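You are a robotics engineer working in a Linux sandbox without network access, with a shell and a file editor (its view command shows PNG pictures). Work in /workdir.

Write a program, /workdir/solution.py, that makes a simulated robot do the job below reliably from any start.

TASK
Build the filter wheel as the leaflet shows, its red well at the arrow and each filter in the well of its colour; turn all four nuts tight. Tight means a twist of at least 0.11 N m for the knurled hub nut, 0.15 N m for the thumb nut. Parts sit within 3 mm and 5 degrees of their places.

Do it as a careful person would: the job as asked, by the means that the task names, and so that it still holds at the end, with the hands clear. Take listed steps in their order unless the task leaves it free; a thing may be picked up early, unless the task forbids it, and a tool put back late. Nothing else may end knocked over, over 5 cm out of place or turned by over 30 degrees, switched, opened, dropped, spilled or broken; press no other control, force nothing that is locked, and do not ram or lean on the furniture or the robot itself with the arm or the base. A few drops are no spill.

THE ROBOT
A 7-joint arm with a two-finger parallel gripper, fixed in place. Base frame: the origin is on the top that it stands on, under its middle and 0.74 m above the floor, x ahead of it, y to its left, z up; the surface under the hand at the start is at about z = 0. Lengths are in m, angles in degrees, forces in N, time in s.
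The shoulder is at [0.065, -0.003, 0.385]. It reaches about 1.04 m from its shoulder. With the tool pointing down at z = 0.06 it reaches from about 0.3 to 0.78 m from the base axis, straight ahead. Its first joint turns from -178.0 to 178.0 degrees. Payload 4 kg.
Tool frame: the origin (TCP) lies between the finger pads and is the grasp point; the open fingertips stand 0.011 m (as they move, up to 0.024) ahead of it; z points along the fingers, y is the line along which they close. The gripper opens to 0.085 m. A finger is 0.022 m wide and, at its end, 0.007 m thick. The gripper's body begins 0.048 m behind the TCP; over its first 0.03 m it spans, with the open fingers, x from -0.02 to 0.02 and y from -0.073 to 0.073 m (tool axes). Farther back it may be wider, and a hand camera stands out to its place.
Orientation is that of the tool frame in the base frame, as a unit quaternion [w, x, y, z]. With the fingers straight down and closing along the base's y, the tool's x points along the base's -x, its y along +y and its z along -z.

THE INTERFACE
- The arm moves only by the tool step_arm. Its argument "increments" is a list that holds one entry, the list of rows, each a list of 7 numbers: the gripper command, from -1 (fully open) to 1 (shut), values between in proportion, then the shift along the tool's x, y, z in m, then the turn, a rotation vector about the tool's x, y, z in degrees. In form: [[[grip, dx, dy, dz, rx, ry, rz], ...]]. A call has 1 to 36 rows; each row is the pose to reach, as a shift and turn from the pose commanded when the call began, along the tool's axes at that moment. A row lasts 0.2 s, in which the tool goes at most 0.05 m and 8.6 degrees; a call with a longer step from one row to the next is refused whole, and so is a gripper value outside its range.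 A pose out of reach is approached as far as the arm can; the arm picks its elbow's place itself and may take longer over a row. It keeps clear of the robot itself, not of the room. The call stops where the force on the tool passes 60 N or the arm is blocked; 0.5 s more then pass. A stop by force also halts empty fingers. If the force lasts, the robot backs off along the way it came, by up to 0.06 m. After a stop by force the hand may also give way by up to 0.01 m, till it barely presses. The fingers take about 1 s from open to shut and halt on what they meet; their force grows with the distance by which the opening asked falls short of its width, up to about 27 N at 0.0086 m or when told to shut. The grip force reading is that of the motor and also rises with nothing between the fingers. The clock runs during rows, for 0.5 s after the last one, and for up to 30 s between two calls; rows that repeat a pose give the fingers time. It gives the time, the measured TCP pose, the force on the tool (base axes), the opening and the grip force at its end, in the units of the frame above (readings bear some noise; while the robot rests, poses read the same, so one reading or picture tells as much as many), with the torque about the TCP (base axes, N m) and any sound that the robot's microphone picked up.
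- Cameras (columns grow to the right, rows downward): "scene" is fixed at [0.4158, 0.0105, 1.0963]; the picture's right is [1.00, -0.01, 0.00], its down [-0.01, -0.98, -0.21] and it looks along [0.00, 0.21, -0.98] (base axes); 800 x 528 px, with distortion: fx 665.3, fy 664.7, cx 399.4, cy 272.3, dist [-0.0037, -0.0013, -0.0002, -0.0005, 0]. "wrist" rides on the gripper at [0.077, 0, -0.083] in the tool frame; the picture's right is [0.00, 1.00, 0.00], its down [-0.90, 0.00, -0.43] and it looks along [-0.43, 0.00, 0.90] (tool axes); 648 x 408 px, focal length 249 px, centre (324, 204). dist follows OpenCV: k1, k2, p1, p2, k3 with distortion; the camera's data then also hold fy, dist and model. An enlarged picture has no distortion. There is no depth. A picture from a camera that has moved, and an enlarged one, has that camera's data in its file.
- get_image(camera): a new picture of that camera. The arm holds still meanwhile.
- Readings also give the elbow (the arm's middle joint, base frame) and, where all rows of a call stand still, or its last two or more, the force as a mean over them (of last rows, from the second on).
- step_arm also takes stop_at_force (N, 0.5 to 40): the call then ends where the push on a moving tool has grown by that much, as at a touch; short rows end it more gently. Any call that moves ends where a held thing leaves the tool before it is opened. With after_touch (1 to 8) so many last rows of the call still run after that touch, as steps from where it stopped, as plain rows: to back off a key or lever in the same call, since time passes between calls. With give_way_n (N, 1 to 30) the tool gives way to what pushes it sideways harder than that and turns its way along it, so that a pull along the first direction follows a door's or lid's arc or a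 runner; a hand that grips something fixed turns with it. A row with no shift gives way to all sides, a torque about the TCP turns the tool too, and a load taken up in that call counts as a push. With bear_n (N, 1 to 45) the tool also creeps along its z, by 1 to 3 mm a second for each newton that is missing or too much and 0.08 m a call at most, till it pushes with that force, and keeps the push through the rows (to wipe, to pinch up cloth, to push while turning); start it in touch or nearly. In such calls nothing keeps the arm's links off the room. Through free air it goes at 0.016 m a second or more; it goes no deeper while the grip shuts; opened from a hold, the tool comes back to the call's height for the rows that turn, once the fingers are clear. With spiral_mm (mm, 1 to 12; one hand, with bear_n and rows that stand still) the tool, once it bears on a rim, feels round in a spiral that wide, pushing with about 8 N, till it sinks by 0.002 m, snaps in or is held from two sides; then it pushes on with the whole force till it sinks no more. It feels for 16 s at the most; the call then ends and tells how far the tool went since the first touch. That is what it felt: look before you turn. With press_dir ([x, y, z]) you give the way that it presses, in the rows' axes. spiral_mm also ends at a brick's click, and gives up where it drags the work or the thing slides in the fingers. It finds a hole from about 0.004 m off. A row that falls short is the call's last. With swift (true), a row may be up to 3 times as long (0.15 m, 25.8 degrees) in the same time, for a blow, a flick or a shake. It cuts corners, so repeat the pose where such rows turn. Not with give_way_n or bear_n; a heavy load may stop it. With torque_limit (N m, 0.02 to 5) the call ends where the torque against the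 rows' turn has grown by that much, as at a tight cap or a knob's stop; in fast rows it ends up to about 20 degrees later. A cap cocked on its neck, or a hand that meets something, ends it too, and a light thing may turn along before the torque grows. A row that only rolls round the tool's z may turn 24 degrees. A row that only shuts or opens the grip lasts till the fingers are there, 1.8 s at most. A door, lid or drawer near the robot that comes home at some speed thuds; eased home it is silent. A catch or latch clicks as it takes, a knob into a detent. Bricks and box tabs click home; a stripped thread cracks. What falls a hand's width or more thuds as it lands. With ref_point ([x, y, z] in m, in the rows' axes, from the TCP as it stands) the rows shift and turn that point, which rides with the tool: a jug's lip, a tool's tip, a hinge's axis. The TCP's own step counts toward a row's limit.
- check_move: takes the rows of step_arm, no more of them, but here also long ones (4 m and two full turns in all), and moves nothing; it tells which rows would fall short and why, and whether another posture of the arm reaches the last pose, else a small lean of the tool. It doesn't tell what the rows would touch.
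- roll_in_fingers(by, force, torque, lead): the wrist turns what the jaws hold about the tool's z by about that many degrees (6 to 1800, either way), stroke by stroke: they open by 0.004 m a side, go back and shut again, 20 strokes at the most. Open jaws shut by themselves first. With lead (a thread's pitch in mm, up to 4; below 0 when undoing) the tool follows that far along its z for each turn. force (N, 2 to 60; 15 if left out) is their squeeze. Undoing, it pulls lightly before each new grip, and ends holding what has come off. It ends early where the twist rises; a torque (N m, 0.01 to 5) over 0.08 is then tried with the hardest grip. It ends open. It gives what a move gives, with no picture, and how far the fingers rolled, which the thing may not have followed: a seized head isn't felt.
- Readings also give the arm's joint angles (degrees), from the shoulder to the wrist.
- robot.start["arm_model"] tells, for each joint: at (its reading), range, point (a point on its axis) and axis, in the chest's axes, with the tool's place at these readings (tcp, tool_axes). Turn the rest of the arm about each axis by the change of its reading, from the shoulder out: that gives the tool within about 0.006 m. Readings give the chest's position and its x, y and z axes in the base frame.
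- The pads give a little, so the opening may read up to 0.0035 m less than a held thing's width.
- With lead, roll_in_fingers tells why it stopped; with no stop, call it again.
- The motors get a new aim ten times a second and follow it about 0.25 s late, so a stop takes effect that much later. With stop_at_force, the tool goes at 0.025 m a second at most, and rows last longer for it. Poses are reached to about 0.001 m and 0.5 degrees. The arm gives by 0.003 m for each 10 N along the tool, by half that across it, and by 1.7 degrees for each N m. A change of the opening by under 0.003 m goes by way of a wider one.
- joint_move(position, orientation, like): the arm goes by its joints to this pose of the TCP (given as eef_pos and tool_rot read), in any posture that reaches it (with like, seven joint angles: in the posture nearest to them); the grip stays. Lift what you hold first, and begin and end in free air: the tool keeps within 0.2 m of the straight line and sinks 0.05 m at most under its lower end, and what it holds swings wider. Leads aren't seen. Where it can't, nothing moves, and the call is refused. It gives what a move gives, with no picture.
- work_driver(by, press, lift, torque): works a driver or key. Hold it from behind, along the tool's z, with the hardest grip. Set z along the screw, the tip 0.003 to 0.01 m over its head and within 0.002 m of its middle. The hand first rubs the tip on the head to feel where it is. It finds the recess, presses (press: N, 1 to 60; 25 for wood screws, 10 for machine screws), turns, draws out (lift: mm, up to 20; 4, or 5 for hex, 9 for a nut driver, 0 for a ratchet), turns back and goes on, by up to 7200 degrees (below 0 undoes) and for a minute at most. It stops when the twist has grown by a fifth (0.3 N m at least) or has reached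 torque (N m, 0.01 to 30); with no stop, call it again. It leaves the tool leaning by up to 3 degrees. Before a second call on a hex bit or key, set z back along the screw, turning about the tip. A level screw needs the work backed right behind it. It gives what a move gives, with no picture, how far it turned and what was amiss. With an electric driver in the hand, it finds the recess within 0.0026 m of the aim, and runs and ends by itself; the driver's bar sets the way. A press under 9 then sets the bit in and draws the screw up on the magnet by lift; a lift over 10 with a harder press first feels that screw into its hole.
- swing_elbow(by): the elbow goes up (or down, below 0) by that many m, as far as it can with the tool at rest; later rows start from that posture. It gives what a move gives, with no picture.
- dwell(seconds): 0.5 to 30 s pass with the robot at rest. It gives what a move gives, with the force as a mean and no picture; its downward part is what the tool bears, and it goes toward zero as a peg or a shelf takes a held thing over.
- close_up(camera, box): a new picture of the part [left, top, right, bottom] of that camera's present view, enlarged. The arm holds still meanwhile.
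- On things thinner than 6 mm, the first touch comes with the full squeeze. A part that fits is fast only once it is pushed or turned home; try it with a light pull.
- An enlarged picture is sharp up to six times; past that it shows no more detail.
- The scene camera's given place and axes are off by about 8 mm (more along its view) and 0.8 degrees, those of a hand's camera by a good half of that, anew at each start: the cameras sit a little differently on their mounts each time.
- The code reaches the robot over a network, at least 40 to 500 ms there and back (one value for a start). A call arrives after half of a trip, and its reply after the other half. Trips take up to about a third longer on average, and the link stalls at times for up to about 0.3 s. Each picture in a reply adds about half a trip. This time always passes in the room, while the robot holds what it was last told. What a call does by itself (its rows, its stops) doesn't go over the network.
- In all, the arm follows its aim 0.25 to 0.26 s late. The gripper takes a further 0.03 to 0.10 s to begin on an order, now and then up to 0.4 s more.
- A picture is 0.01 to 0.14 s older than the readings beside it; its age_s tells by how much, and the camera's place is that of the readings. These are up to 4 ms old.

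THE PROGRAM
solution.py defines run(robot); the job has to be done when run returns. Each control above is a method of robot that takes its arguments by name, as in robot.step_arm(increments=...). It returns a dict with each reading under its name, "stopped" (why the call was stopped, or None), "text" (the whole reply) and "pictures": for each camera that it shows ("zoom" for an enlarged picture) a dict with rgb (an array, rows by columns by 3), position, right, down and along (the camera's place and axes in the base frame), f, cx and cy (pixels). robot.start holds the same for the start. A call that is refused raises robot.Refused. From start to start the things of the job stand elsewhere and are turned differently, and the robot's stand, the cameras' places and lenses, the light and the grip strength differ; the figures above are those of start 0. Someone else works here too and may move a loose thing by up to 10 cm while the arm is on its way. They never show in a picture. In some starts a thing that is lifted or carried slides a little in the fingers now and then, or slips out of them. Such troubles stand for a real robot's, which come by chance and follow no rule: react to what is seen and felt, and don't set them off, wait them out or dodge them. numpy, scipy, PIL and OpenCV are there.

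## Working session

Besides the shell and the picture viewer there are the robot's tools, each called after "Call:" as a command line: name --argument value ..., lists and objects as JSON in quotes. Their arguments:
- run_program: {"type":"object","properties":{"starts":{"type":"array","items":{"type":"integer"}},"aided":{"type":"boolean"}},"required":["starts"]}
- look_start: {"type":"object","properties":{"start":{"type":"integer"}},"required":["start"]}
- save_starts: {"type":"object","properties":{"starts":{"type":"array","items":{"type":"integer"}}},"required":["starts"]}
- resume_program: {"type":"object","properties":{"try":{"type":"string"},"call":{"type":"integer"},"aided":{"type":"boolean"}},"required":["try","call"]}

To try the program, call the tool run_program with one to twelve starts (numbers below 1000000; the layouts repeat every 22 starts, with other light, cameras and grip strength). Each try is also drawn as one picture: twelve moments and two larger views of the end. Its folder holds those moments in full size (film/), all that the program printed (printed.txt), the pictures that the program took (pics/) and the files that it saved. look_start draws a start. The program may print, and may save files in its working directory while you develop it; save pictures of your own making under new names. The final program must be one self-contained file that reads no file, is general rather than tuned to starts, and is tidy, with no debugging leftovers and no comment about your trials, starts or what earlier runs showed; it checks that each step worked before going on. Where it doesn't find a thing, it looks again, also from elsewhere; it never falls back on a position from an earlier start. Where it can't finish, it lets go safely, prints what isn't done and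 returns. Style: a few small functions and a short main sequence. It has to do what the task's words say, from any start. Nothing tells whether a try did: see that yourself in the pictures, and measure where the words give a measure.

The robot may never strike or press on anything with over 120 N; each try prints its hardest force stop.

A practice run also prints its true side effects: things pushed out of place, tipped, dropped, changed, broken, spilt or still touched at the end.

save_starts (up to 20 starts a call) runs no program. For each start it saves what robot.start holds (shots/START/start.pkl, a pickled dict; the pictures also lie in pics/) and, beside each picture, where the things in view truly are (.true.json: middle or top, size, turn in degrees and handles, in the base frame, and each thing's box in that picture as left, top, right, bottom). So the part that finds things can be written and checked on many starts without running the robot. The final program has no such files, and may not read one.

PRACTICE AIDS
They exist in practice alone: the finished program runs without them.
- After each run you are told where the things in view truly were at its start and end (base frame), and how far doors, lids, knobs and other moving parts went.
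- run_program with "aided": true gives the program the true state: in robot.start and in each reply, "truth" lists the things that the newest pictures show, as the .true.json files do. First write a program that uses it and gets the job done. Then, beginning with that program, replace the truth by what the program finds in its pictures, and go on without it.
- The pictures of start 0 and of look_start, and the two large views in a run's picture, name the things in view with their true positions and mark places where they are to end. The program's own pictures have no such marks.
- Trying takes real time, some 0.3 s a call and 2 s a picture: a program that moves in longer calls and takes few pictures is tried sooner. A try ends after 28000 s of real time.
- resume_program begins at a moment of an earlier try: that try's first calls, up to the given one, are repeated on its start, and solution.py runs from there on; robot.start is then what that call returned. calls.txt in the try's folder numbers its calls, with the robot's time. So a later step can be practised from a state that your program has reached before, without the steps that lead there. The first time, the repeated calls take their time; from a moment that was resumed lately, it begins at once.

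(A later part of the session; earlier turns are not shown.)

```bash
cd /workdir && cat src/e_task.py; cat src/z_debug.py; cat ed.py
```

```text
# ------------------------------------------------------------------ picking up and setting down

SPARE_OPENING = 10 * MM
TILTS = (0, -8, 10, -16, 20, -24, 30, -30, -36, -42, 40, 48, 54)


def grip_width(thing, heading):
    """A tumbled part is gripped by its round side, by its ends, or askew."""
    kind, endwise = KINDS[thing.kind], abs(thing.axes[:, 2] @ unit(heading + 90)) * (thing.kind not in LARGE)
    return (kind.grip[0] * np.sqrt(max(1 - endwise ** 2, 0)) + (kind.height + 1) * endwise) * MM


def righting(thing, heading, tilt):
    """The change of tilt that takes a part so gripped to its next rest on the way to upright; 0 if there is none."""
    along = np.cos(np.radians(heading - thing.pose[2]))
    if thing.kind in LARGE:
        turn = thing.lean * along
    elif thing.lean == 180:
        turn = 90 if tilt < 0 else -90
    else:
        turn = thing.lean * np.sign(along) * (abs(along) > 0.99)
    return turn if min(TILTS) <= tilt + turn <= max(TILTS) else 0


def grasp_pose(thing, heading, tilt):
    """The tool pose whose pads meet the part's sides, with the fingertips just clear of what lies below."""
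    sine, cosine, along = np.sin(np.radians(tilt)), np.cos(np.radians(tilt)), Pose(UP, heading, tilt).axes[:, 2]
    if thing.lean % 180:
        depth = (thing.middle[2] - thing.floor - 1.5 * MM - 11 * MM * abs(sine)) / cosine
        tips = thing.middle + (3 * MM if thing.kind in LARGE else min(depth, 5 * MM)) * along
    else:
        clear = 1.3 if thing.lean else 3 if tilt and thing.kind == 'cell' else KINDS[thing.kind].grip[1]
        tips = thing.foot + MM * (clear * UP + 11 * (abs(sine) * UP + sine * cosine * unit(heading)))
    return Pose(tips - tip_ahead(grip_width(thing, heading)) * along, heading, tilt)


def grasp_room(table, thing, pose):
    """The room in mm that the hand has on its way down to a grip, and as it closes."""
    sweep, width = [above(pose, height) for height in (0.06, 0.04, 0.02, 0.01, 0)], grip_width(thing, pose.heading)
    if not all(step.in_reach() for step in sweep):
        return -np.inf
    return min(table.room_for(sweep, hand_points(width + SPARE_OPENING), thing),
               table.room_for([pose], hand_points(width), thing)) / MM


def grasp_poses(thing):
    """Grips to choose from, each with a cost for being rough: askew, shallow, or with the part off the middle of the pads."""
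    if thing.lean and thing.kind in LARGE:
        for turn, tilt in combinations(range(0, 360, 20), TILTS):
            askew = apart(thing.lean * unit(turn), [-tilt, 0])
            if askew < 28:
                yield 4 * askew, grasp_pose(thing, thing.pose[2] + turn, tilt)
        return
    azimuth = bearing(thing.pose - SHOULDER)
    for tilt in TILTS:
        if thing.lean % 180:
            headings = thing.pose[2] + np.arange(4) * 90
        else:
            headings = span(azimuth, 150 if tilt == 0 else 120 if thing.lean or thing.floor else 60, 10)
        grips = [(0, grasp_pose(thing, heading, tilt)) for heading in headings]
        if tilt in (0, -16, 20, 40) and thing.kind not in LARGE:
            grips += [(45, grasp_pose(thing, heading, tilt).shifted(shift * MM * unit(heading)))
                      for heading in thing.pose[2] + np.arange(20) * 18 for shift in (-6, 0, 6)]
        yield from grips
        if thing.floor:
            yield from ((roughness + 12, pose.shifted(3 * MM * UP)) for roughness, pose in grips)


def grasp_plans(table, thing, tried):
    """Ways to grip a part, with their costs.

    Best is one with room to spare and not tried before: upright for an upright part, else one that can right it.
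    """
    plans = []
    for roughness, pose in grasp_poses(thing):
        final_turn = wrap(pose.heading - thing.pose[2] + table.base[2] - bearing(table.base - SHOULDER))
        room = grasp_room(table, thing, pose)
        if room < -2 or thing.kind in KEYED and not (pose.tilt or thing.floor) and abs(final_turn) > 140:
            continue
        change = righting(thing, pose.heading, pose.tilt)
        if change and thing.kind not in LARGE:
            cost = abs(pose.tilt + change / 2 - 9) + 5 * (pose.tilt > 0) - 60
        else:
            cost = 30 * (pose.tilt != 0) + abs(pose.tilt) / 2
        repeats = sum(abs(wrap(2 * (pose.heading - heading))) < 50 for heading in tried)
        cost += roughness + abs(pose.polar[3]) / 30 + 15 * repeats - 8 * min(room, 3) - min(room, 12)
        plans.append((cost, [above(pose, 0.06), pose]))
    return plans


def enlarged(arm, kind, foot):
    half = 0.075 if kind in KEYED else (KINDS[kind].radius + 10) * MM
    return arm.wrist_zoom(foot + UP * KINDS[kind].height * MM, half)


def inspect(arm, kind, foot, yaw, sideways=3.2):
    """Takes an enlarged picture of a part, and compares it with the place where it should be."""
    seen = sight(enlarged(arm, kind, foot), kind, foot, yaw, sideways)
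    log('  sight', kind, np.array([seen.ahead, seen.aside, seen.turn, seen.pitch]), seen.score)
    return seen


def measure_aloft(arm, table, thing):
    """Corrects the pose of a part that may rest on anything and lean any way, from two enlarged pictures."""
    pictures = [arm.wrist_zoom(thing.middle, 0.04)]
    aim_camera(arm, table, thing.middle, 0.19, other_side(arm))
    pictures.append(arm.wrist_zoom(thing.middle, 0.04))
    leans = (0, 12, 19, 26, 33, 40, 47) if thing.kind in LARGE else {*range(10, 90, 10), *rests(thing.kind)}
    rest = resting_pose(pictures, thing, leans, table.possible(thing, around(12, 24)))
    thing.pose, thing.lean, thing.floor = rest.pose, rest.lean, rest.floor * (rest.floor > 2.5 * MM)
    return rest.score > (0.45 if colours_of(thing)[0] in ('white', 'black') else 0.6)


def measure(arm, table, thing):
    """Corrects a part's pose from close by. Tells whether the pictures show the part."""
    small = thing.kind not in LARGE
    if table.floors(ring(thing.foot, footprint(thing)[0] + 2 * MM)[0]).any() if small else table.fallen_at is not None:
        if not measure_aloft(arm, table, thing):
            return False
        if thing.floor or thing.lean % 180:
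            return True
    picture = enlarged(arm, thing.kind, thing.foot)
    if small:
        rest = resting_pose([picture], thing, rests(thing.kind), around(9))
        if 'nut' in thing.kind and rest.lean % 180 == 0:
            rest = resting_pose([picture], rest, [180 * int(is_inverted(picture, rest))], around(3))
        thing.pose, thing.lean = rest.pose, rest.lean
        if thing.lean:
            return rest.score > 0.4
    seen = sight(picture, thing.kind, thing.foot, thing.pose[2])
    log('  sight', thing.kind, np.array([seen.ahead, seen.aside, seen.turn, seen.pitch]), seen.score)
    thing.pose = thing.pose + seen.change
    return seen.score > 0.3


def confirm(arm, table, guess):
    """Looks at a sighting from close by. Gives the part with its exact pose, or None if it isn't there."""
    plans = grasp_plans(table, guess, ())
    heading = min(plans, key=lambda plan: plan[0])[1][1].heading if plans else None
    try:
        aim_camera(arm, table, guess.foot + UP * footprint(guess)[1], 0.23 if guess.kind in KEYED else 0.19, heading)
    finally:
        table.things.remove(guess)
    seen = table.update([replace(guess)]) if guess.floor else glance(arm, table, guess.pose, 0.16, guess)
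    for thing in sorted(seen, key=lambda thing: apart(thing.pose, guess.pose)):
        if is_like(thing, guess) and apart(thing.pose, guess.pose) < 0.03:
            table.things.remove(thing)
            if measure(arm, table, thing):
                if thing.kind == 'hub nut' and thing.lean == 90 and abs(wrap(thing.pose[2] - guess.pose[2])) > 90:
                    thing.pose[2] += 180    # its ends look alike, so the top is where it was put
                log('located', thing.kind, thing.colour, (guess.pose - thing.pose) * [1e3, 1e3, 1], thing.pose * [1e3, 1e3, 1], thing.score, 'lean', thing.lean, 'floor', thing.floor, true_state(arm, thing))
                table.forget_on_base()
                table.things.append(thing)
                return thing
    log('NOT THERE', guess)
    return None


def looks(arm, table, sought):
    """Ever wider searches, one after each yield: round the hand, on other things, by the scene camera, patch by patch."""
    def look_at(patch):
        aim_camera(arm, table, patch, 0.34)
        glance(arm, table, patch, 0.24, sought)

    yield
    azimuth = bearing(table.base - SHOULDER)
    rows = ((0.3, (35, 70, 100, 0, -35)), (0.14, (-20, 40)), (0.55, (-35, -12, 10, 35, 55, 78)), (0.78, (10, -5, -25)))
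    patches = [partial(look_at, Pose.from_polar(radius, azimuth + side, 0, 0, 0).point) for radius, sides in rows for side in sides]
    overall = [partial(search, arm, table, sought) for search in (search_aloft, survey)]
    for search in [partial(look_at, arm.pose.point * [1, 1, 0])] + overall + patches + overall:
        log('SEARCH', search.func.__name__, search.args[0] if len(search.args) == 1 else '')
        try:
            search()
        except Setback:
            continue
        yield


def locate(arm, table, sought):
    """Finds a loose part and measures its pose from close by."""
    for _ in looks(arm, table, sought):
        for _ in range(4):
            for guess in table.candidates(sought.kind, sought.colour)[:1]:
                try:
                    thing = confirm(arm, table, guess)
                except Setback as trouble:
                    log('CANNOT LOOK', guess, trouble)
                    continue
                if thing:
                    return thing
    if not table.misses:
        raise Unfinished('it is nowhere to be found')
    table.misses.clear()
    raise Setback('it was not found')


def inspect_held(arm):
    return inspect(arm, arm.held.thing.kind, arm.foot(), arm.pose.heading + arm.held.yaw, 0.8)


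def still_held(arm):
    return abs(arm.width - arm.held.width) < 3 * MM


def holding(arm, thing, pose):
    """Describes the part that the fingers have just closed on. One gripped askew has turned to fit them."""
    turn, width = righting(thing, pose.heading, pose.tilt), grip_width(thing, pose.heading) - MM
    righted = replace(thing, lean=0 if thing.kind in LARGE else thing.lean - abs(turn))
    offset = (thing.middle - arm.pose.point) @ arm.axes * [1, 0, 1]
    offset -= (righted.middle - righted.foot) @ Pose(UP, 0, pose.tilt + turn).axes
    yaw = 180 * (turn < 0) if turn else thing.pose[2] - arm.pose.heading
    if thing.lean % 180 and not turn and 9 * MM < arm.width < width:
        width = arm.width
    return Held(righted, offset, yaw, pose.tilt + turn, width)


def pick(arm, table, thing, tried):
    """Grips a part and lifts it."""
    arm.opening = KINDS[thing.kind].grip[0] * MM + SPARE_OPENING
    (start, pose), waypoints = first_possible(arm, table, grasp_plans(table, thing, tried))
    table.fallen_at = thing.foot    # should the grip fail, the part may not be resting flat
    arm.opening = grip_width(thing, pose.heading) + SPARE_OPENING
    arm.move(*waypoints, above(pose, 0.03 if thing.lean else footprint(thing)[1] + (10 - KINDS[thing.kind].grip[1]) * MM))
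    if not (thing.lean or thing.floor or inspect(arm, thing.kind, thing.foot, thing.pose[2]).agrees(2.5)):
        raise Setback('it is no longer where it was seen')
    tried.append(pose.heading)
    touched = arm.feel(pose, 5, 4 * MM)
    if touched and arm.pose.point[2] > pose.point[2] + (6 if thing.floor else 2) * MM:
        raise Setback('the fingers met something')
    if np.linalg.norm(arm.pose.point - pose.point) > 1.2 * MM and not (touched and thing.floor):
        arm.move(pose)
    arm.set_fingers(0)
    arm.held = holding(arm, thing, pose)
    log('picked', pose.polar, 'err', (arm.pose.point - pose.point) * 1e3, 'width', arm.width, 'to', arm.held.tilt, arm.held.thing.lean, 'off', arm.held.offset * 1e3, 'room', grasp_room(table, thing, pose))
    if not (thing.lean or thing.floor or pose.tilt) and abs(arm.held.offset[0]) < 3 * MM:
        arm.held.mark = inspect_held(arm)
    if not still_held(arm):
        table.misses.append(thing)
    if not still_held(arm) or arm.held.mark and not arm.held.mark.agrees(4):
        arm.held = None
        raise Setback('the fingers missed it')
    tried.pop()
    table.things.remove(thing)
    table.fallen_at = None
    arm.move(start)
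    if thing.floor:
        arm.withdraw(0.16)


def can_right(table, thing):
    """Whether the hand has room for a grip that takes a tumbled part nearer to upright."""
    return any(righting(thing, heading, tilt) and grasp_room(table, thing, grasp_pose(thing, heading, tilt)) > 6
               for heading, tilt in ((thing.pose[2], -36), (thing.pose[2] + 180, 54)))


def free_spots(table, wanted, radius):
    """Spots for a part of this radius that the upright tool reaches, with their costs: roomy and near is best."""
    spots = [Pose.from_polar(distance, azimuth, 0, 0, 0).point for distance in np.arange(0.33, 0.7, 0.03)
             for azimuth in span(bearing(table.base - SHOULDER), 80, 4)]
    solids = table.solids()
    rooms = [(table.room(spot, solids) - radius, spot) for spot in spots if table.in_area(spot, WORK_AREA)]
    return sorted(((apart(spot, wanted) - 12 * min(room, 0.025), spot) for room, spot in rooms if room > 4 * MM),
                  key=lambda pair: pair[0])


def set_down(arm, table):
    """Puts the held part on a free spot where it is handy for the next grip, and lets go."""
    held, shape, plans = arm.held, arm.shape(), []
    wanted = (arm.foot() + table.base) / 2 if held.tilt > 0 and not held.thing.lean else arm.foot()
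    lift = MM - min((shape - held.offset) @ Pose(UP, 0, held.tilt).axes[2])
    for cost, spot in free_spots(table, wanted, max(footprint(held.thing)[0], 0.015)):
        for turn in span(0, 120 if held.thing.lean or abs(held.tilt) > 30 else 30, 30):
            pose = held.pose_for(spot + UP * lift, bearing(spot - SHOULDER) + turn)
            after = replace(held.thing, pose=spot + UP * (pose.heading + held.yaw), floor=0)
            if pose.in_reach() and above(pose, 0.05).in_reach():
                room = table.room_for([pose], shape)
                if room > 4 * MM and (not after.lean or can_right(table, after)):
                    plans.append((cost - 12 * min(room, 0.025) + abs(turn) / 1000, [above(pose, 0.05), pose]))
        if len(plans) > 60:
            break
    (start, pose), waypoints = first_possible(arm, table, plans)
    arm.move(*waypoints, above(pose, 0.015))
    touched = arm.feel(pose.shifted(-8 * MM * UP), 4, 1.5 * MM)
    log('set down', pose.polar, touched, arm.foot(), 'lift', lift)
    let_go(arm, table)
    arm.move(start)


def let_go(arm, table):
    """Opens the fingers, and notes that the part is now loose below them."""
    held, pose = arm.held, np.r_[arm.foot()[:2], arm.pose.heading + arm.held.yaw]
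    table.things.append(replace(held.thing, pose=pose, score=1.2, floor=0))
    arm.held = None
    arm.set_fingers(held.width + SPARE_OPENING)


def fetch(arm, table, step, tried):
    """Gets a part upright into the upright hand; a tumbled or far one takes several grips."""
    for _ in range(6):
        pick(arm, table, locate(arm, table, step), tried)
        if arm.held.mark:
            return
        set_down(arm, table)
    raise Setback('no upright grip')


# ------------------------------------------------------------------ building

@dataclass(frozen=True, eq=False)
class Step:
    """One part's way into the model, in the base's frame."""
    kind: str
    place: np.ndarray
    entry: float            # the height of its foot where it meets the post or the well
    stop: float             # where it comes to rest by itself
    seat: float             # where it is in the end
    colour: str = None
    torque: float = 0.0     # N m, the twist at which a nut is tight

    @property
    def name(self):
        return f'{self.colour} {self.kind}' if self.colour else self.kind


def leaflet_steps():
    spindle, spindle_top, post_top = np.zeros(3), 69.3 * MM, 68 * MM
    return [Step('bush', spindle, spindle_top, BASE_TOP, BASE_TOP),
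            Step('wheel', spindle, spindle_top, WHEEL_SEAT, WHEEL_SEAT),
            *(Step('cell', well_place(colour), 37.5 * MM, 31 * MM, 31 * MM, colour) for colour in CELL_COLOURS),
            Step('disc', spindle, spindle_top, 46 * MM, 46 * MM),
            Step('hub nut', spindle, spindle_top, 65.5 * MM, 59.5 * MM, torque=0.11),
            *(Step('spacer', post, post_top, BASE_TOP, BASE_TOP) for post in POSTS),
            Step('cover', spindle, 71.5 * MM, 53.4 * MM, 53.4 * MM),
            *(Step('thumb nut', post, post_top, 64 * MM, 57.5 * MM, torque=0.15) for post in POSTS)]


def placing_heading(arm, table, step):
    """A keyed part sets the heading; else the fingers close round the wheel, clear of the neighbours."""
    azimuth = bearing(table.place(step) - SHOULDER)
    if step.kind in KEYED:
        return table.base[2] - arm.held.yaw
    if step.kind in ('cell', 'spacer'):
        outward = bearing(table.place(step) - table.base)
        return outward if abs(wrap(outward - azimuth)) < 90 else outward + 180
    return azimuth


def check_grip(arm):
    """Makes sure that the part sits in the fingers as it was gripped, and notes its exact yaw."""
    if not still_held(arm):
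        raise Setback('it slipped out of the fingers')
    seen, mark = inspect_held(arm), arm.held.mark
    if not seen.agrees(5) or abs(seen.ahead - mark.ahead) > 1.0 or abs(seen.pitch - mark.pitch) > 2.5:
        raise Setback('it slid in the fingers')
    arm.held.yaw += seen.turn


def lower_onto(arm, step):
    """Lowers the held part by feel till it rests. Tells whether that is as deep as it should go.

    The loose wheel tips under a cell, so a cell is lowered to its depth and not pressed home.
    """
    lowest = step.stop - (0.8 if step.kind == 'cell' else 4) * MM
    legs = ((max(step.entry - 6 * MM, lowest), 5, MM), (step.stop + 4 * MM, 7, 3 * MM), (lowest, 5, MM))
    for attempt in range(3):
        if attempt:
            arm.work_in()
        touched = any(arm.feel(arm.aim.shifted(UP * (height - arm.foot()[2])), force, pace)
                      for height, force, pace in legs if arm.foot()[2] > height + MM)
        log('  touch', touched, (arm.foot()[2] - step.stop) * 1e3, arm.reply['contact_force'])
        if not still_held(arm):
            raise Setback('it slipped out of the fingers')
        gap = (arm.foot()[2] - step.stop) / MM
        if gap < (1.6 if step.torque else 2.5):
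            return step.kind == 'cell' or (touched or arm.reply['contact_force'][2] > 4) and gap > (-3.5 if step.torque else -9)
    return False


def tighten(arm, step):
    """Runs a nut down its thread till the twist rises past the step's torque, then makes sure with harder strokes."""
    rolled = 0
    for _ in range(6):
        reply = arm.note(arm.order('roll_in_fingers', by=1800, torque=1.4 * step.torque, lead=1.0))
        rolled += reply['fingers rolled']
        log('  roll', reply['fingers rolled'], reply['stopped'], arm.pose.point, arm.polar[3], reply.get('sound'))
        if reply['stopped']:
            break
    if 'shut on nothing' in (reply['stopped'] or ''):
        raise Setback('it came off before the thread took it')
    if 'torque asked' not in (reply['stopped'] or '') or rolled < 0.6 * 360 * (step.stop - step.seat) / MM:
        raise Unfinished('the nut did not run down and come tight')
    for _ in range(3):
        reply = arm.note(arm.order('roll_in_fingers', by=45, torque=2 * step.torque, lead=1.0))
        log('  more', reply['fingers rolled'], reply['stopped'], reply.get('sound'), test_torque(arm, step))


def is_seated(arm, table, step):
    """Whether the hand camera shows the part in its place, from where it is or from a second side."""
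    if inspect(arm, step.kind, table.place(step) + UP * step.seat, table.base[2]).agrees(3):
        return True
    measure_base(arm, table, other_side(arm))
    foot = table.place(step) + UP * step.seat
    aim_camera(arm, table, foot, 0.22, arm.pose.heading)
    return inspect(arm, step.kind, foot, table.base[2] + table.wheel_turn * (step.kind == 'wheel')).agrees(3.5)


def put_in(arm, table, step):
    """Takes the held part to its place, seats it and lets go."""
    for _ in range(2):
        measure_base(arm, table, placing_heading(arm, table, step))
        if step.kind in CLAMPS and abs(table.wheel_turn) > 3.5:
            raise Setback('the wheel has turned')
        arm.move(arm.held.pose_for(table.place(step) + UP * ABOVE_POSTS, placing_heading(arm, table, step)))
        check_grip(arm)
        arm.move(arm.held.pose_for(table.place(step) + UP * (step.entry + 4 * MM), placing_heading(arm, table, step)))
        log('  over', (arm.foot() - table.place(step))[:2] * 1e3, wrap(arm.pose.heading - placing_heading(arm, table, step)))
        if lower_onto(arm, step):
            break
        arm.withdraw(0.14)
    else:
        raise Setback('it does not go in')
    arm.held, table.fallen_at = None, table.place(step)
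    if step.torque:
        tighten(arm, step)
    arm.set_fingers((KINDS[step.kind].grip[0] + 6) * MM)
    arm.withdraw(0.14)
    if not (step.torque or is_seated(arm, table, step)):
        raise Setback('it is not in its place')


def true_wheel(arm, table):
    """Turns the mounted wheel till its red well is at the arrow: by its hub, or by the red cell once the disc is on."""
    clamped = any(step.kind in CLAMPS for step in table.fitted)
    step = next(step for step in table.fitted if step.name == ('red cell' if clamped else 'wheel'))
    arm.opening = opening = (KINDS[step.kind].grip[0] + 6) * MM
    for _ in range(3):
        heading = placing_heading(arm, table, step) if clamped else bearing(table.base - SHOULDER)
        measure_base(arm, table, heading)
        if abs(table.wheel_turn) < 1.6:
            return
        pose = grasp_pose(Thing(step.kind, table.place(step), step.colour, 1, 0, step.seat), heading, 0)
        spindle = table.base * [1, 1, 0]
        arm.move(above(pose, 0.06), above(pose, 0.02))
        if not arm.feel(pose, 5, 3 * MM):
            arm.set_fingers(0)
            for turn in np.linspace(0, -table.wheel_turn, 2 + int(abs(table.wheel_turn) // 10))[1:]:
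                arm.move(Pose(spindle + turned(pose.point - spindle, turn), heading + turn), step=3 * MM)
            arm.set_fingers(opening)
        arm.withdraw(0.14)


def recover(arm, table):
    """Brings the hand back up into free air, empty."""
    if arm.held:
        arm.set_fingers(0)
        if not still_held(arm):
            table.fallen_at = arm.foot()
            let_go(arm, table)
    elif arm.pose.point[2] < 0.1:
        arm.set_fingers(max(arm.width + 6 * MM, arm.opening))
    if arm.pose.point[2] < 0.1 or abs(arm.polar[3]) > 160:
        arm.withdraw(0.12)
    if arm.held:
        set_down(arm, table)


def carry_out(arm, table, step):
    tried = []
    for _ in range(12):
        try:
            recover(arm, table)
            if step.kind in CLAMPS and table.fallen_at is None:
                true_wheel(arm, table)
            fetch(arm, table, step, tried)
            put_in(arm, table, step)
            table.fitted.append(step)
            table.fallen_at, table.misses = None, []
            log('DONE', step.name, arm.reply['t'], clock())
            return
        except Setback as trouble:
            print(f'{step.name}: {trouble}', arm.reply['t'], arm.pose.point, arm.width)
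            if DEBUG:
                arm.scene_picture()
                arm.wrist_picture((0, 0, 648, 408))
    raise Unfinished('it failed again and again')


def run(robot):
    arm, table, steps = Arm(robot), Table(), leaflet_steps()
    try:
        get_bearings(arm, table)
        while steps:
            carry_out(arm, table, steps[0])
            steps.pop(0)
        print('The filter wheel is built.')
    except (Setback, Unfinished) as trouble:
        print(f'Stopped at the {steps[0].name}: {trouble}. Not done:', ', '.join(step.name for step in steps))
    try:
        recover(arm, table)
        if DEBUG:
            measure_base(arm, table, arm.polar[1])
        park(arm, -20)
    except Setback as trouble:
        print(f'The hand could not be parked: {trouble}.')



import time
np.set_printoptions(precision=3, suppress=True, linewidth=200)
DEBUG = True
_t0 = time.time()
_count = [0, 0]


def clock():
    return f'real {time.time() - _t0:.0f} cpu {time.process_time():.0f}'


def log(*a):
    with open('log.txt', 'a') as f:
        print(f'[{_count[0]}/{_count[1] - 1}]', *[round(float(x), 4) if isinstance(x, (float, np.floating)) else x for x in a], file=f)


_print = print


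def print(*a, **k):
    if 'file' not in k:
        log('>>>', *a)
    _print(*a, **k)


_order = Arm.order


def _counted(self, control, **arguments):
    _count[0] += 1
    _count[1] += control == 'close_up'
    reply = _order(self, control, **arguments)
    for text in reply['text'].split('\n'):
        if any(word in text for word in ('sound', 'thud', 'click', 'crack')):
            log('  HEARD', text[:160])
    if control != 'roll_in_fingers' and reply.get('stopped') and 'asked' not in reply['stopped']:
        log('  STOP', reply['stopped'][:200], reply['width'])
    return reply


Arm.order = _counted


def test_torque(arm, step):
    return [t['yaw'] for t in arm.reply.get('truth') or [] if 'nut' in t['name'] and apart(t['centre'], arm.pose.point) < 0.01]


def true_state(arm, thing):
    truth = arm.reply.get('truth') or []
    near = sorted(truth, key=lambda t: apart(t['centre'], thing.pose))[:1]
    return ''.join(f"TRUE {t['name']} {t['centre']} tilt {t['tilt']} yaw {t['yaw']}" for t in near)
def sub(path, old, new, count=1):
    s=open(path).read()
    assert s.count(old)>=1, (path, old[:60])
    assert count!=1 or s.count(old)==1, (path, old[:60], s.count(old))
    open(path,'w').write(s.replace(old,new))
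def between(path, start, end, new):
    s=open(path).read()
    i=s.index(start); j=s.index(end,i) if end else len(s)
    open(path,'w').write(s[:i]+new+s[j:])
A,B,C,D,E,Z=[f'/workdir/src/{n}.py' for n in 'a_model b_vision c_arm d_table e_task z_debug'.split()]
```

```bash
cd /workdir && sed -n 1,300p src/b_vision.py
```

```text
# ------------------------------------------------------------------ pictures

class Picture:
    """An undistorted picture and the pose of its camera."""

    def __init__(self, raw, position, mount=np.zeros(6)):
        self.rgb = raw['rgb'].astype(np.float32)
        self.focal, self.centre = raw['f'], np.array([raw['cx'], raw['cy']]) - 0.5
        axes = np.stack([raw['right'], raw['down'], raw['along']], 1)
        self.given = np.array(position, float), Rotation.from_matrix(axes).as_matrix()
        self.correct(mount)

    @cached_property
    def tensor(self):
        return edge_tensor(self.rgb, 1.0)

    def correct(self, mount):
        """Applies the camera's mounting error: a shift and a turn (radians) in its own axes."""
        position, axes = self.given
        self.position = position + axes @ mount[:3]
        self.axes = axes @ Rotation.from_rotvec(mount[3:6]).as_matrix()

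    def project(self, points):
        local = (points - self.position) @ self.axes
        return local[..., :2] / np.maximum(local[..., 2:], 1e-3) * self.focal + self.centre

    def on_level(self, pixels, z):
        rays = np.insert((np.asarray(pixels) - self.centre) / self.focal, 2, 1, -1) @ self.axes.T
        return self.position + rays * (z - self.position[2]) / np.minimum(rays[..., 2:], -0.1)

    def shows(self, points, border=3):
        pixels = self.project(points)
        return np.all((pixels > border) & (pixels < np.array(self.rgb.shape[1::-1]) - border), -1)

    def sample(self, points, image=None):
        return lookup(self.rgb if image is None else image, self.project(points))

    def pixel_size(self, point):
        return np.linalg.norm(point - self.position) / self.focal

    def normals(self, points, directions):
        step = self.project(points + 0.1 * MM * directions) - self.project(points)
        step /= np.linalg.norm(step, axis=-1, keepdims=True) + 1e-12
        return step[..., ::-1] * [1, -1]

    def expected_tensor(self, points, directions):
        x, y = np.moveaxis(self.normals(points, directions), -1, 0)
        return np.stack([x * x - y * y, 2 * x * y], -1)

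    def edge_score(self, points, directions):
        """Up to 1: how well the picture's edges follow these directions at these points."""
        return (self.sample(points, self.tensor) * self.expected_tensor(points, directions)).sum(-1).mean(-1)

    def nearest_edges(self, points, directions, reach):
        """The strongest edge within reach of each point: its pixel, its normal and a weight."""
        pixels, normals = self.project(points), self.normals(points, directions)
        size = self.pixel_size(points.mean(0))
        offsets = span(0, max(2, reach / size) + 1, 0.25)
        across = pixels[:, None] + offsets[:, None] * normals[:, None]
        along = normals[:, None, ::-1] * [1, -1]
        profile = np.mean([lookup(self.rgb, across + k * along) for k in (-1, 0, 1)], 0)
        slope = np.linalg.norm(ndimage.gaussian_filter1d(profile, 3, axis=1, order=1), axis=2) * 4
        peak = slope[:, 1:-1].argmax(1) + 1
        before, top, after = (slope[np.arange(len(peak)), peak + k] for k in (-1, 0, 1))
        shift = offsets[peak] + np.clip(0.125 * (after - before) / np.maximum(2 * top - before - after, 1e-6), -0.2, 0.2)
        found = (peak > 3) & (peak < len(offsets) - 4) & (top > 2.5) & self.shows(points)
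        return pixels + shift[:, None] * normals, normals, found * size / MM

    def with_pixels(self, rgb):
        other = copy.copy(self)
        other.rgb = rgb
        vars(other).pop('tensor', None)
        return other

    def patch(self, point, size, count=160):
        """A square of the view round a point, with pixels of this size there."""
        scale = self.pixel_size(point) / size
        corner = self.project(point) * scale - count / 2
        other = self.with_pixels(cv2.warpAffine(cv2.GaussianBlur(self.rgb, (0, 0), 0.4 / scale), np.c_[scale * np.eye(2), -corner],
                                                (count, count), borderMode=cv2.BORDER_REPLICATE))
        other.focal, other.centre = self.focal * scale, self.centre * scale - corner
        return other

    def blue_only(self):
        """The same view with nothing but how much bluer than red each pixel is."""
        return self.with_pixels(np.dstack([0.3 * (self.rgb[..., 2] - self.rgb[..., 0])] * 3))


def lookup(image, pixels):
    """The image's values at these pixels, 0 outside it."""
    flat = np.clip(pixels.reshape(-1, 2), -9, 9999).astype(np.float32)
    padded = np.resize(flat, (len(flat) // 1024 + 1, 1024, 2))
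    values = cv2.remap(image, padded, None, cv2.INTER_LINEAR)
    return values.reshape((-1,) + image.shape[2:])[:len(flat)].reshape(pixels.shape[:-1] + image.shape[2:])


def edge_tensor(rgb, blur):
    """Cosine and sine of twice each pixel's edge normal, faded out where the contrast is faint."""
    image = cv2.GaussianBlur(np.log(rgb + 40), (0, 0), blur)
    gx, gy = cv2.Sobel(image, -1, 1, 0) / 8, cv2.Sobel(image, -1, 0, 1) / 8
    xx, xy, yy = (gx * gx).sum(2), (gx * gy).sum(2), (gy * gy).sum(2)
    return np.dstack([xx - yy, 2 * xy]) / (cv2.dilate(xx + yy, np.ones((3, 3))) * 0.8 + 0.02 ** 2)[..., None]


def fit(pictures, model, guess, scale, reaches):
    """Refines the parameters of model(parameters, picture) -> edges till these lie on the pictures' edges.

    Gives the parameters, and for each edge point whether a picture's edge runs through it.
    """
    values = np.array(guess, float)
    for reach in reaches:
        seen = [picture.nearest_edges(*model(values, picture), reach) for picture in pictures]

        def misses(trial):
            parts = []
            for picture, (pixels, normals, weights) in zip(pictures, seen):
                points = model(trial, picture)[0]
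                parts.append(((picture.project(points) - pixels) * normals).sum(1) * weights)
            return np.concatenate(parts + [0.02 * (trial - guess) / scale])

        result = least_squares(misses, values, loss='cauchy', f_scale=reach / MM / 4, x_scale=scale, max_nfev=15)
        values = result.x
    used = np.concatenate([weights for _, _, weights in seen]) > 0
    return values, used & (np.abs(result.fun[:len(used)]) < 0.5)


# ------------------------------------------------------------------ finding things

@dataclass(eq=False)
class Thing:
    kind: str
    pose: np.ndarray    # x, y, yaw
    colour: str
    score: float
    lean: float = 0.0   # of its axis from upright, toward the yaw
    floor: float = 0.0  # the height of what it rests on

    @property
    def foot(self):
        return np.r_[self.pose[:2], self.floor]

    @property
    def axes(self):
        return Rotation.from_euler('yz', [self.lean, self.pose[2]], degrees=True).as_matrix()

    @property
    def middle(self):
        """Of a large part's hub, or of a small part's widest cylinder."""
        if self.kind in LARGE:
            return self.foot + UP * np.mean(KINDS[self.kind].body[-1][1:]) * MM
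        radius, *ends = body_of(self.kind).T
        lean = np.radians(self.lean)
        return self.foot + UP * np.max(radius * np.sin(lean) - np.array(ends) * np.cos(lean))


@dataclass
class Sighting:
    """How a part differs from where it should be, as a hand with this heading sees it."""
    heading: float
    score: float
    ahead: float        # mm
    aside: float        # mm
    turn: float = 0.0
    pitch: float = 0.0

    @property
    def change(self):
        """Of the pose (x, y, yaw)."""
        return turned([self.ahead, self.aside, 0], self.heading) * MM + UP * self.turn

    def agrees(self, within):
        return self.score > 0.25 and np.hypot(self.ahead, self.aside) < within and abs(self.turn) < 4.5


def colour_names(rgb, table):
    """Names the colour of each pixel, balanced against the table's grey."""
    hue, saturation, value = cv2.split(cv2.cvtColor(np.float32(rgb / np.maximum(table, 1)), cv2.COLOR_RGB2HSV))
    hues = np.array(['red', 'orange', 'yellow', 'green', 'blue', 'purple', 'red'])
    return np.where((saturation < 0.3) | (value < 0.25), np.where(value < 0.5, 'black', 'white'),
                    hues[np.searchsorted([15, 35, 80, 180, 250, 325], hue)])


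def colour_name(samples, table):
    return str(colour_names(np.median(samples, 0)[None, None], table)[0, 0])


def table_colour(picture, point):
    around = joined(ring(point * [1, 1, 0], radius) for radius in (0.025, 0.05, 0.08, 0.11))[0]
    samples = picture.sample(around[picture.shows(around)])
    grey = samples[(np.ptp(samples, axis=1) < 0.3 * samples.max(1, initial=1)) & (samples.sum(1) > 180)]
    bright = grey[grey.sum(1) >= np.median(grey.sum(1))] if len(grey) else np.full((1, 3), 170.0)
    return np.median(bright, 0)


def ring_kernels(radius, step):
    """Two kernels that sum an edge tensor round a circle."""
    offsets = span(0, radius + 3 * step, step)
    x, y = np.meshgrid(offsets, offsets)
    weight = np.exp(-0.5 * ((np.hypot(x, y) - radius) / (0.6 * step)) ** 2)
    angle = 2 * np.arctan2(y, x)
    return np.float32([np.cos(angle), np.sin(angle)]) * weight / weight.sum()


def well_place(colour):
    return WELL_CIRCLE * unit(WELL_ANGLES[colour])


def part_edges(kind):
    """The edges that a part shows from any side, in its own frame."""
    edges = [ring(UP * z * MM, radius * MM) for radius, z in KINDS[kind].rings]
    if kind == 'wheel':
        edges += [ring(well_place(colour) + UP * 9.3 * MM, 19.3 * MM, 24) for colour in WELL_ANGLES]
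    if kind == 'cover':
        edges += [ring(SENSOR * [1, 1, 0] + UP * 13.4 * MM, radius * MM) for radius in (16.4, 12.7)]
    return joined(edges)


def silhouette(edge, eye, foot, top, outer=True):
    """The outline of a wall along an anticlockwise edge: its foot (mm) where it faces the eye, else its top."""
    points, directions = edge
    facing = ((np.cross(directions, UP) * (eye - points)).sum(1) > 0) == outer
    return np.stack([points + UP * MM * np.where(facing, foot, top)[:, None], directions])


def close_edges(kind, eye):
    """The edges that a part shows to an eye close by, both in its own frame."""
    if kind == 'spacer':
        return joined(ring(UP * KINDS[kind].height * MM, radius * MM) for radius in (7.5, 4.4))
    if kind == 'cover':
        tubes = ((np.zeros(3), (21.4, 16.4), 18.4), (SENSOR * [1, 1, 0], (16.4, 12.7), 13.4))
        return joined([silhouette(polygon(COVER_CORNERS, 30), eye, 0, 5.8)]
                      + [silhouette(ring(centre, radius * MM), eye, 6.5, top, radius == radii[0])
                         for centre, radii, top in tubes for radius in radii])
    return part_edges(kind)


def flank_edges(picture, point, radius, height):
    """The two sides of an upright cylinder as this picture sees them."""
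    across = radius * unit(bearing(picture.position - point) + 90)
    return joined(line(point + side, point + side + UP * height, 12) for side in (across, -across))


def wheel_yaw(picture, foot):
    """The wheel's yaw, from the colours of the rings round its wells."""
    tints = {'red': (2, -1, -1), 'yellow': (1, 1, -2), 'green': (-1, 2, -1), 'blue': (-1.5, -0.5, 2), 'purple': (1, -2, 1)}
    points = joined(ring(well_place(colour) + UP * (foot[2] + 9.3 * MM), 17.4 * MM, 16) for colour in tints)[0]
    wanted = np.repeat(list(tints.values()), 16, 0)
    return best_of(lambda poses: (picture.sample(placed(points, poses)) * wanted).sum((1, 2)),
                   [foot[0]], [foot[1]], np.arange(-180, 180, 1.5))[0][2]


def face_colour(picture, thing):
    """The colour of an upright part or a leaning large one; None if the picture doesn't show it all round."""
    radius, height = np.array(KINDS[thing.kind].face) * MM
    face = ring(thing.foot - thing.middle + UP * height, radius)[0] @ thing.axes.T + thing.middle
    return colour_name(picture.sample(face), table_colour(picture, thing.foot)) if picture.shows(face).all() else None


def examine(picture, name, point, score):
    """Checks a ring pattern against the rest of that kind's looks. Gives the Thing, or None."""
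    kind, pose = KINDS[name], point.copy()
    colour = face_colour(picture, Thing(name, point, None, score))
    if name == 'cell' and colour == 'white':    # glare can whiten a rim, but not the glass with it
        colour = colour_name(picture.sample(ring(point + UP * 10 * MM, 5 * MM)[0]), table_colour(picture, point))
    if colour not in kind.colours:
        return None
    if name == 'wheel':
        pose[2] = wheel_yaw(picture, point)
    if name in KEYED:
        yaws = span(pose[2], 3 if name == 'wheel' else 180, 1)
        pose, score = best_of(lambda poses: picture.edge_score(*edges_at(part_edges(name), poses)),
                              [point[0]], [point[1]], yaws)
    if name == 'cell':
        score -= 0.4 * max(0, *(picture.edge_score(*ring(point + UP * 12 * MM, bore * MM)) for bore in (3.7, 7)))
    if name == 'spacer':
        score = 0.7 * score + 0.3 * picture.edge_score(*flank_edges(picture, point, 8 * MM, 30 * MM))
    if name == 'thumb nut' and colour == 'white':
        rim = ring(point + UP * 9 * MM, 11.5 * MM)[0]
        rim = rim[np.argsort(apart(rim, picture.position))[:10]]
        if colour_name(picture.sample(rim), table_colour(picture, point)) not in ('yellow', 'orange'):
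            return None
    return Thing(name, pose, colour, float(score))


def ground_grid(picture, middle, half):
    """Points 1 mm apart on what the picture shows of a square of the table."""
    corners = picture.on_level(np.array([[0, 0], [0, 1], [1, 0], [1, 1]]) * picture.rgb.shape[1::-1], 0.01)
    low = np.maximum(corners.min(0)[:2], middle[:2] - half)
    high = np.maximum(np.minimum(corners.max(0)[:2], middle[:2] + half), low + 0.03)
    x, y = np.meshgrid(np.arange(low[0], high[0], MM), np.arange(low[1], high[1], MM))
    return np.dstack([x, y, 0 * x])


def edges_from_above(picture, grid):
    """The edge tensor of the picture as laid on a level grid."""
    smooth = cv2.GaussianBlur(picture.rgb, (0, 0), 0.4 * MM / picture.pixel_size(grid.mean((0, 1))))
    return edge_tensor(picture.sample(grid, smooth), 0.6)
```

```bash
cd /workdir && sed -n 300,600p src/b_vision.py
```

```text
def find_parts(picture, middle, half):
    """All that looks like an upright part within a square of the table."""
    ground, tensors, things = ground_grid(picture, middle, half), {}, []
    for name, kind in KINDS.items():
        rings, score = kind.rings, 0
        for radius, z in rings:
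            if z not in tensors:
                tensors[z] = edges_from_above(picture, ground + UP * z * MM)
            for plane, kernel in zip(cv2.split(tensors[z]), ring_kernels(radius * MM, MM)):
                score = score + cv2.filter2D(plane, -1, kernel, borderType=cv2.BORDER_CONSTANT) / len(rings)
        peaks = (score > 0.3) & (score == cv2.dilate(score, np.ones((15, 15))))
        things += [examine(picture, name, point, value) for point, value in zip(ground[peaks], score[peaks])]
    return [thing for thing in things if thing and thing.score > 0.33]


def body_of(kind):
    """A large part's hub, or a small part's cylinders, with their ends counted from its middle."""
    body = np.array(KINDS[kind].body[-(kind in LARGE):]) * MM
    return body - body[0, 1:].mean() * np.array([0, 1, 1])


def footprint(thing):
    """Radius and height of an upright cylinder round the part."""
    radius, height = KINDS[thing.kind].radius * MM, KINDS[thing.kind].height * MM
    sine, cosine = np.sin(np.radians(thing.lean)), abs(np.cos(np.radians(thing.lean)))
    return np.hypot(radius, height / 2 * (thing.lean % 180 > 0)), height * cosine + 2 * radius * sine


def body_edges(thing, eye, gap=1.2 * MM):
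    """The edges that a round part shows to an eye, however it lies."""
    body, bore = body_of(thing.kind), KINDS[thing.kind].rings[-1][0] * MM
    view = (eye - thing.middle) @ thing.axes / np.linalg.norm(eye - thing.middle)
    rims = [(radius, z) for radius, *ends in [*body, (bore, body[:, 1].min(), body[:, 2].max())] for z in ends]
    flanks = [(radius * unit(bearing(view) + side), low, high) for radius, low, high in body for side in (-90, 90)]
    edges = joined([ring(UP * z, radius, round(2 * np.pi * radius / gap)) for radius, z in rims]
                   + [line(at + UP * low, at + UP * high, round((high - low) / gap)) for at, low, high in flanks])
    rays = edges[0, :, None, None] + np.array([0.7, 1.5, 3, 6, 10, 15])[:, None, None] * MM * view
    hidden = np.any((apart(rays, UP) < body[:, 0] - 1e-5) & (rays[..., 2] > body[:, 1]) & (rays[..., 2] < body[:, 2]), (1, 2))
    points, directions = edges[:, ~hidden & (np.abs(edges[1] @ view) < 0.87)] @ thing.axes.T
    return points + thing.middle, directions


def tint(rgb, table, colours):
    """For each pixel: above 0 where it has one of these colours, below where not, 0 where that can't be told from the table."""
    names, dark = colour_names(rgb, table), rgb.max(2) < 0.28 * table.max()
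    if colours == ('white',):
        return -2 * np.float32(dark | ~np.isin(names, ('white', 'black')))
    if colours == ('black',):
        return np.float32(dark)
    return np.float32(np.where(names == 'white', -1.0 * (rgb.max(2) < 250), 2.0 * np.isin(names, colours) - 1))


def body_maps(picture, colouring, thing):
    """For a round part with its middle at any pixel of a patch: the evidence in edges and colour, and the score."""
    size = picture.pixel_size(thing.middle)
    half = int(1.2 * np.linalg.norm(body_of(thing.kind)[:, :2], axis=1).max() / size) + 4
    corner, kernels = picture.project(thing.middle) - half, np.zeros((3, 2 * half + 1, 2 * half + 1), np.float32)
    edges = body_edges(thing, picture.position)
    columns, rows = np.clip(np.int32(picture.project(edges[0]) - corner + 0.5), 0, 2 * half).T
    np.add.at(kernels, (slice(2), rows, columns), picture.expected_tensor(*edges).T)
    for radius, *ends in body_of(thing.kind):
        rims = joined(ring(UP * z, radius, 24) for z in ends)[0] @ thing.axes.T + thing.middle
        cv2.fillConvexPoly(kernels[2], cv2.convexHull(np.int32((picture.project(rims) - corner) * 16)), 1, shift=4)
    cosine, sine, colour = (cv2.filter2D(plane, -1, kernel, borderType=cv2.BORDER_CONSTANT)
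                            for plane, kernel in zip([*cv2.split(picture.tensor), colouring], kernels))
    return np.float32(np.dstack([cosine + sine - 0.3 * len(rows) + 0.2 * (size / MM) ** 2 * colour,
                                 (cosine + sine) / len(rows) + 0.2 * colour / kernels[2].sum()]))


def match_body(views, guess, yaws, shifts):
    """The best of these yaws and shifts for a round part with its lean; and the evidence for it."""
    matches = []
    for yaw in yaws:
        thing = replace(guess, pose=np.r_[guess.pose[:2], yaw])
        evidence, scores = np.mean([picture.sample(thing.middle + shifts, body_maps(picture, colouring, thing))
                                    for picture, colouring in views], 0).T
        x, y, z = shifts[evidence.argmax()]
        best = replace(thing, pose=thing.pose + [x, y, 0], floor=thing.floor + z, score=scores[evidence.argmax()])
        matches.append((evidence.max(), best))
    return max(matches, key=lambda match: match[0])


def colours_of(part):
    """Those of its body or hub."""
    return {'cell': (part.colour,), 'wheel': ('white',)}.get(part.kind, KINDS[part.kind].colours)


def is_like(part, other):
    return part.kind == other.kind and colours_of(part) == colours_of(other)


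def rests(kind):
    return 0, *KINDS[kind].leans


def resting_pose(pictures, guess, leans, shifts):
    """The part that is at one of these shifts from the guess, the way it lies. Two views also tell its height."""
    coarse, fine = [[(view, cv2.GaussianBlur(tint(view.rgb, table_colour(picture, guess.foot), colours_of(guess)), (0, 0), 1))
                     for picture in pictures for view in [picture.patch(guess.middle, size * MM)]] for size in (0.7, 0.45)]
    nudges = combinations(span(0, 1.2, 0.3), span(0, 1.2, 0.3), span(0, 2 * (len(pictures) > 1), 0.5)) * MM
    matches = []
    for lean in leans:
        half = 180 * (lean % 180 > 0)
        _, thing = match_body(coarse, replace(guess, lean=lean), span(guess.pose[2], half, 10), shifts)
        matches.append(match_body(fine, thing, span(thing.pose[2], half / 20, 1.5), nudges))
    log('  rest', guess.kind, guess.foot, [(m[1].lean, round(float(m[0])), round(float(m[1].score), 2)) for m in matches])
    _, best = max(matches, key=lambda match: match[0] * (1.2 if match[1].lean in rests(guess.kind) else 1))
    return best if best.kind not in LARGE or face_colour(pictures[0], best) in KINDS[best.kind].colours else replace(best, score=0)


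def around(reach, depth=0):
    """Shifts up to so many mm to the sides, and up or down."""
    return combinations(span(0, reach, 1), span(0, reach, 1), span(0, depth, 2)) * MM


def is_inverted(picture, nut):
    """Whether a nut has its underside up: the hub nut then shows the wider chamfer of its bore, a thumb nut its stem."""
    def rim(radius, reach):
        edge = ring(UP * KINDS[nut.kind].height * MM, radius * MM)
        return best_of(lambda poses: picture.edge_score(*edges_at(edge, poses)),
                       *(span(middle, reach * MM, reach / 20 * MM) for middle in nut.pose[:2]), [0])[1]
    return rim(4.42, 0.8) > rim(3.92, 0.8) if nut.kind == 'hub nut' else rim(8, 2.5) > 0.5


def likely_spots(picture, middle, half, colours, known):
    """Small patches of these colours, or for white of any contrast, beside the known things; the clearest first."""
    grid = ground_grid(picture, middle, half) + UP * 10 * MM
    rgb, shown = picture.sample(grid), picture.shows(grid)
    table = table_colour(picture, grid.mean((0, 1)))
    marks = tint(rgb, table, colours)
    if colours == ('white',):
        grey = np.uint8(np.where(shown, rgb.mean(2), table.mean()))
        marks = marks + np.minimum(np.abs(np.log((grey + 20.0) / (cv2.medianBlur(grey, 41) + 20.0))) / 0.2, 1)
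    for thing in known:
        shown &= apart(grid, thing.pose) > footprint(thing)[0] + 3 * MM
    smooth = cv2.GaussianBlur(np.float32(np.maximum(marks, 0) * shown), (0, 0), 12)
    xx, xy, yy = (cv2.Sobel(smooth, -1, 2 - k, k) * 36 for k in range(3))
    compact = -(xx + yy) / 2 - np.hypot((xx - yy) / 2, xy)    # the weaker curvature, which a long edge lacks
    peaks = (compact > 0.035) & (compact == cv2.dilate(compact, np.ones((21, 21))))
    return grid[peaks][np.argsort(-compact[peaks])] * [1, 1, 0]


def rank(thing):
    """A large part wins over the rings that it bears."""
    return thing.score + 0.3 * (thing.kind in KEYED and thing.score > 0.45)


def covers(thing, other):
    return apart(thing.pose, other.pose) < 0.85 * (KINDS[thing.kind].radius + 8) * MM


def distinct(things):
    """Keeps the best reading of each spot."""
    kept = []
    for thing in sorted(things, key=rank, reverse=True):
        if not any(covers(other, thing) for other in kept):
            kept.append(thing)
    return kept


def sight(picture, kind, foot, yaw, sideways=3.2):
    """Compares a part that the hand camera sees from close by with the place where its foot should be."""
    heading, top = bearing(picture.given[1][:, 0]) + 90, UP * KINDS[kind].height * MM
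    points, directions = (turned(part, yaw) for part in close_edges(kind, turned(picture.position - foot, -yaw)))
    shown = picture.shows(points + foot)

    def edges(ahead, aside, turn=0, pitch=0):
        spin = Rotation.from_rotvec(UP * turn + unit(heading + 90) * pitch, degrees=True).as_matrix()
        return (points[shown] - top) @ spin.T + top + foot + turned([ahead, aside, 0], heading) * MM, directions[shown] @ spin.T

    def score(grid):
        return np.array([picture.edge_score(*edges(*row)) for row in grid])

    if shown.mean() < 0.3:
        return Sighting(heading, 0, 0, 0)
    rough, _ = best_of(score, span(0, 8, 0.4), span(0, sideways, 0.4))
    if kind in KEYED:
        rough, _ = best_of(score, [rough[0]], [rough[1]], span(0, 8, 0.25))
        rough, _ = best_of(score, span(rough[0], 2, 0.4), [rough[1]], span(rough[2], 0.5, 0.5), span(0, 10, 2))
    values, _ = fit([picture], lambda values, _: edges(*values), rough, np.ones(len(rough)), [0.9 * MM, 0.5 * MM])
    return Sighting(heading, score([values])[0], *values)


def base_edges(picture, pose):
    """The sensor's rim and the top edges of the plate, but for those whose side faces the camera."""
    eye = turned(picture.position - pose * [1, 1, 0], -pose[2]) - BASE_MIDDLE
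    edges = [ring(SENSOR, 11.8 * MM)]
    for axis in (0, 1):
        for sign in (-1, 1):
            if sign * eye[axis] < BASE_HALF[axis]:
                middle = BASE_MIDDLE + UP * BASE_TOP + sign * BASE_HALF[axis] * np.eye(3)[axis]
                edges.append(line(middle - 0.08 * np.eye(3)[1 - axis], middle + 0.08 * np.eye(3)[1 - axis], 30))
    return joined(edges)


def blueness(picture):
    red, green, blue = cv2.split(picture.rgb)
    return (blue - red) / (blue + red + 30)


def find_base(picture, middle, half, yaw=None, step=2 * MM):
    """The base's pose from its blue plate, or None. The dark sensor tells which way it faces, unless a yaw is known."""
    x, y = np.meshgrid(span(middle[0], half, step), span(middle[1], half, step))
    blue = blueness(picture)
    mask = np.uint8(picture.sample(np.dstack([x, y, 0 * x + BASE_TOP]), blue) > 0.38)
    for outline in cv2.findContours(mask, cv2.RETR_EXTERNAL, cv2.CHAIN_APPROX_NONE)[0]:
        (column, row), sides, angle = cv2.minAreaRect(outline)
        if all(abs(side * step - 0.192) < 0.016 for side in sides):
            centre = np.array([x[0, 0] + column * step, y[0, 0] + row * step, 0])
            poses = np.array([centre - turned(BASE_MIDDLE, turn) + UP * turn for turn in wrap(angle + np.arange(4) * 90)])
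            if yaw is not None:
                return poses[np.argmin(np.abs(wrap(poses[:, 2] - yaw)))]
            sensor = picture.sample(placed(ring(SENSOR, 7 * MM)[0], poses), blue).mean(1)
            if np.sort(sensor)[0] < 0.7 * np.sort(sensor)[2]:
                return poses[np.argmin(sensor)]
    return None


def wheel_turn(picture, base):
    """By how much the mounted wheel's red well is off the arrow."""
    wells = joined(ring(well_place(colour) + UP * (WHEEL_SEAT + 9.3 * MM), 19.3 * MM) for colour in WELL_ANGLES)
    rough = wheel_yaw(picture, base * [1, 1, 0] + UP * WHEEL_SEAT)
    pose, _ = best_of(lambda poses: picture.edge_score(*edges_at(wells, poses)), [base[0]], [base[1]], span(rough, 12, 0.25))
    log('  wheel', wrap(pose[2] - base[2]), _, wrap(rough - base[2]))
    return wrap(pose[2] - base[2])


def on_board(across, up):
    """Points of the leaflet's board, in a frame at the middle of its foot with y to the back."""
    across, up = np.broadcast_arrays(across, up)
    lean = np.radians(BOARD_LEAN)
    return np.stack([across, up * np.sin(lean), up * np.cos(lean) + 4 * MM], -1).reshape(-1, 3)


def find_leaflet(picture, base):
    """The pose of the leaflet's board: a printed rectangle with plain surroundings, facing the base."""
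    grey = np.log(picture.rgb.min(2) + 40)
    busy = cv2.GaussianBlur(np.float32(cv2.morphologyEx(grey, cv2.MORPH_GRADIENT, np.ones((3, 3))) > 0.2), (0, 0), 2)
    half = BOARD_WIDTH / 2
    inside = on_board(*np.meshgrid(np.linspace(0.02 - half, half - 0.02, 13), np.linspace(0.02, 0.26, 9)))
    around = np.concatenate([on_board(np.linspace(-half, half, 20), -0.02)]
                            + [on_board(side * (half + 0.02), np.linspace(0, 0.28, 10)) for side in (-1, 1)])

    def poses_of(grid):
        return base * [1, 1, 0] + grid[:, :1] * unit(grid[:, 2]) + grid[:, 1:2] * unit(grid[:, 2] + 90) + grid[:, 2:] * UP

    def printed(grid):
        poses = poses_of(grid)
        return picture.sample(placed(inside, poses), busy).mean(1) - picture.sample(placed(around, poses), busy).mean(1)

    rough = poses_of(best_of(printed, span(0, 0.24, 0.02), span(0.3, 0.18, 0.015), np.arange(-180, 180, 5))[0][None])[0]
    outline = joined([line(*on_board([-half, half], 0), 40)]
                     + [line(*on_board(across, [0, 0.27]), 16) for across in (-half, half)])
    return best_of(lambda poses: picture.edge_score(*edges_at(outline, poses)),
                   span(rough[0], 0.05, 3 * MM), span(rough[1], 0.05, 3 * MM), span(rough[2], 15, 0.8))


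def behind_board(picture, leaflet, point):
    """Whether the line of sight to a point of the table passes through the leaflet."""
    half = BOARD_WIDTH / 2 + 0.005
    corners = placed(on_board([-half, half, half, -half], [0, 0, BOARD_LENGTH, BOARD_LENGTH]), leaflet)
    shadow = picture.position + (corners - picture.position) * picture.position[2] / np.maximum(
        picture.position[2] - corners[:, 2:], 0.01)
    return cv2.pointPolygonTest(np.float32(shadow[:, :2]), tuple(point[:2].tolist()), False) > 0


def calibrate(pictures, base):
    """From several views of the base: the hand camera's mounting error, the base's pose and the table's level."""
    edges = {picture.blue_only(): base_edges(picture, base) for picture in pictures}

    def model(values, picture):
        picture.correct(values[:6])
        points, directions = edges_at(edges[picture], values[6:9])
        return points + UP * values[9], directions

    values, matched = fit(list(edges), model, np.r_[np.zeros(6), base, 0], np.r_[[MM] * 8, 0.3, 0.2 * MM],
                          np.array([14, 10, 6, 3, 1.5, 0.8, 0.5]) * MM)
    return values[:6], values[6:9], values[9], matched.mean()


def refine_base(picture, guess):
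    """The base's exact pose, or None where too little of its outline matches, lengthwise or crosswise."""
    edges = base_edges(picture, guess)
    pose, matched = fit([picture.blue_only()], lambda values, _: edges_at(edges, values), guess,
                        np.array([MM, MM, 1]), np.array([6, 3, 1.5, 0.7]) * MM)
    support = (edges[1][matched, :2] ** 2).sum(0)
    log('  base', (pose - guess) * [1e3, 1e3, 1], support)
    return pose if support.min() > 14 else None
```

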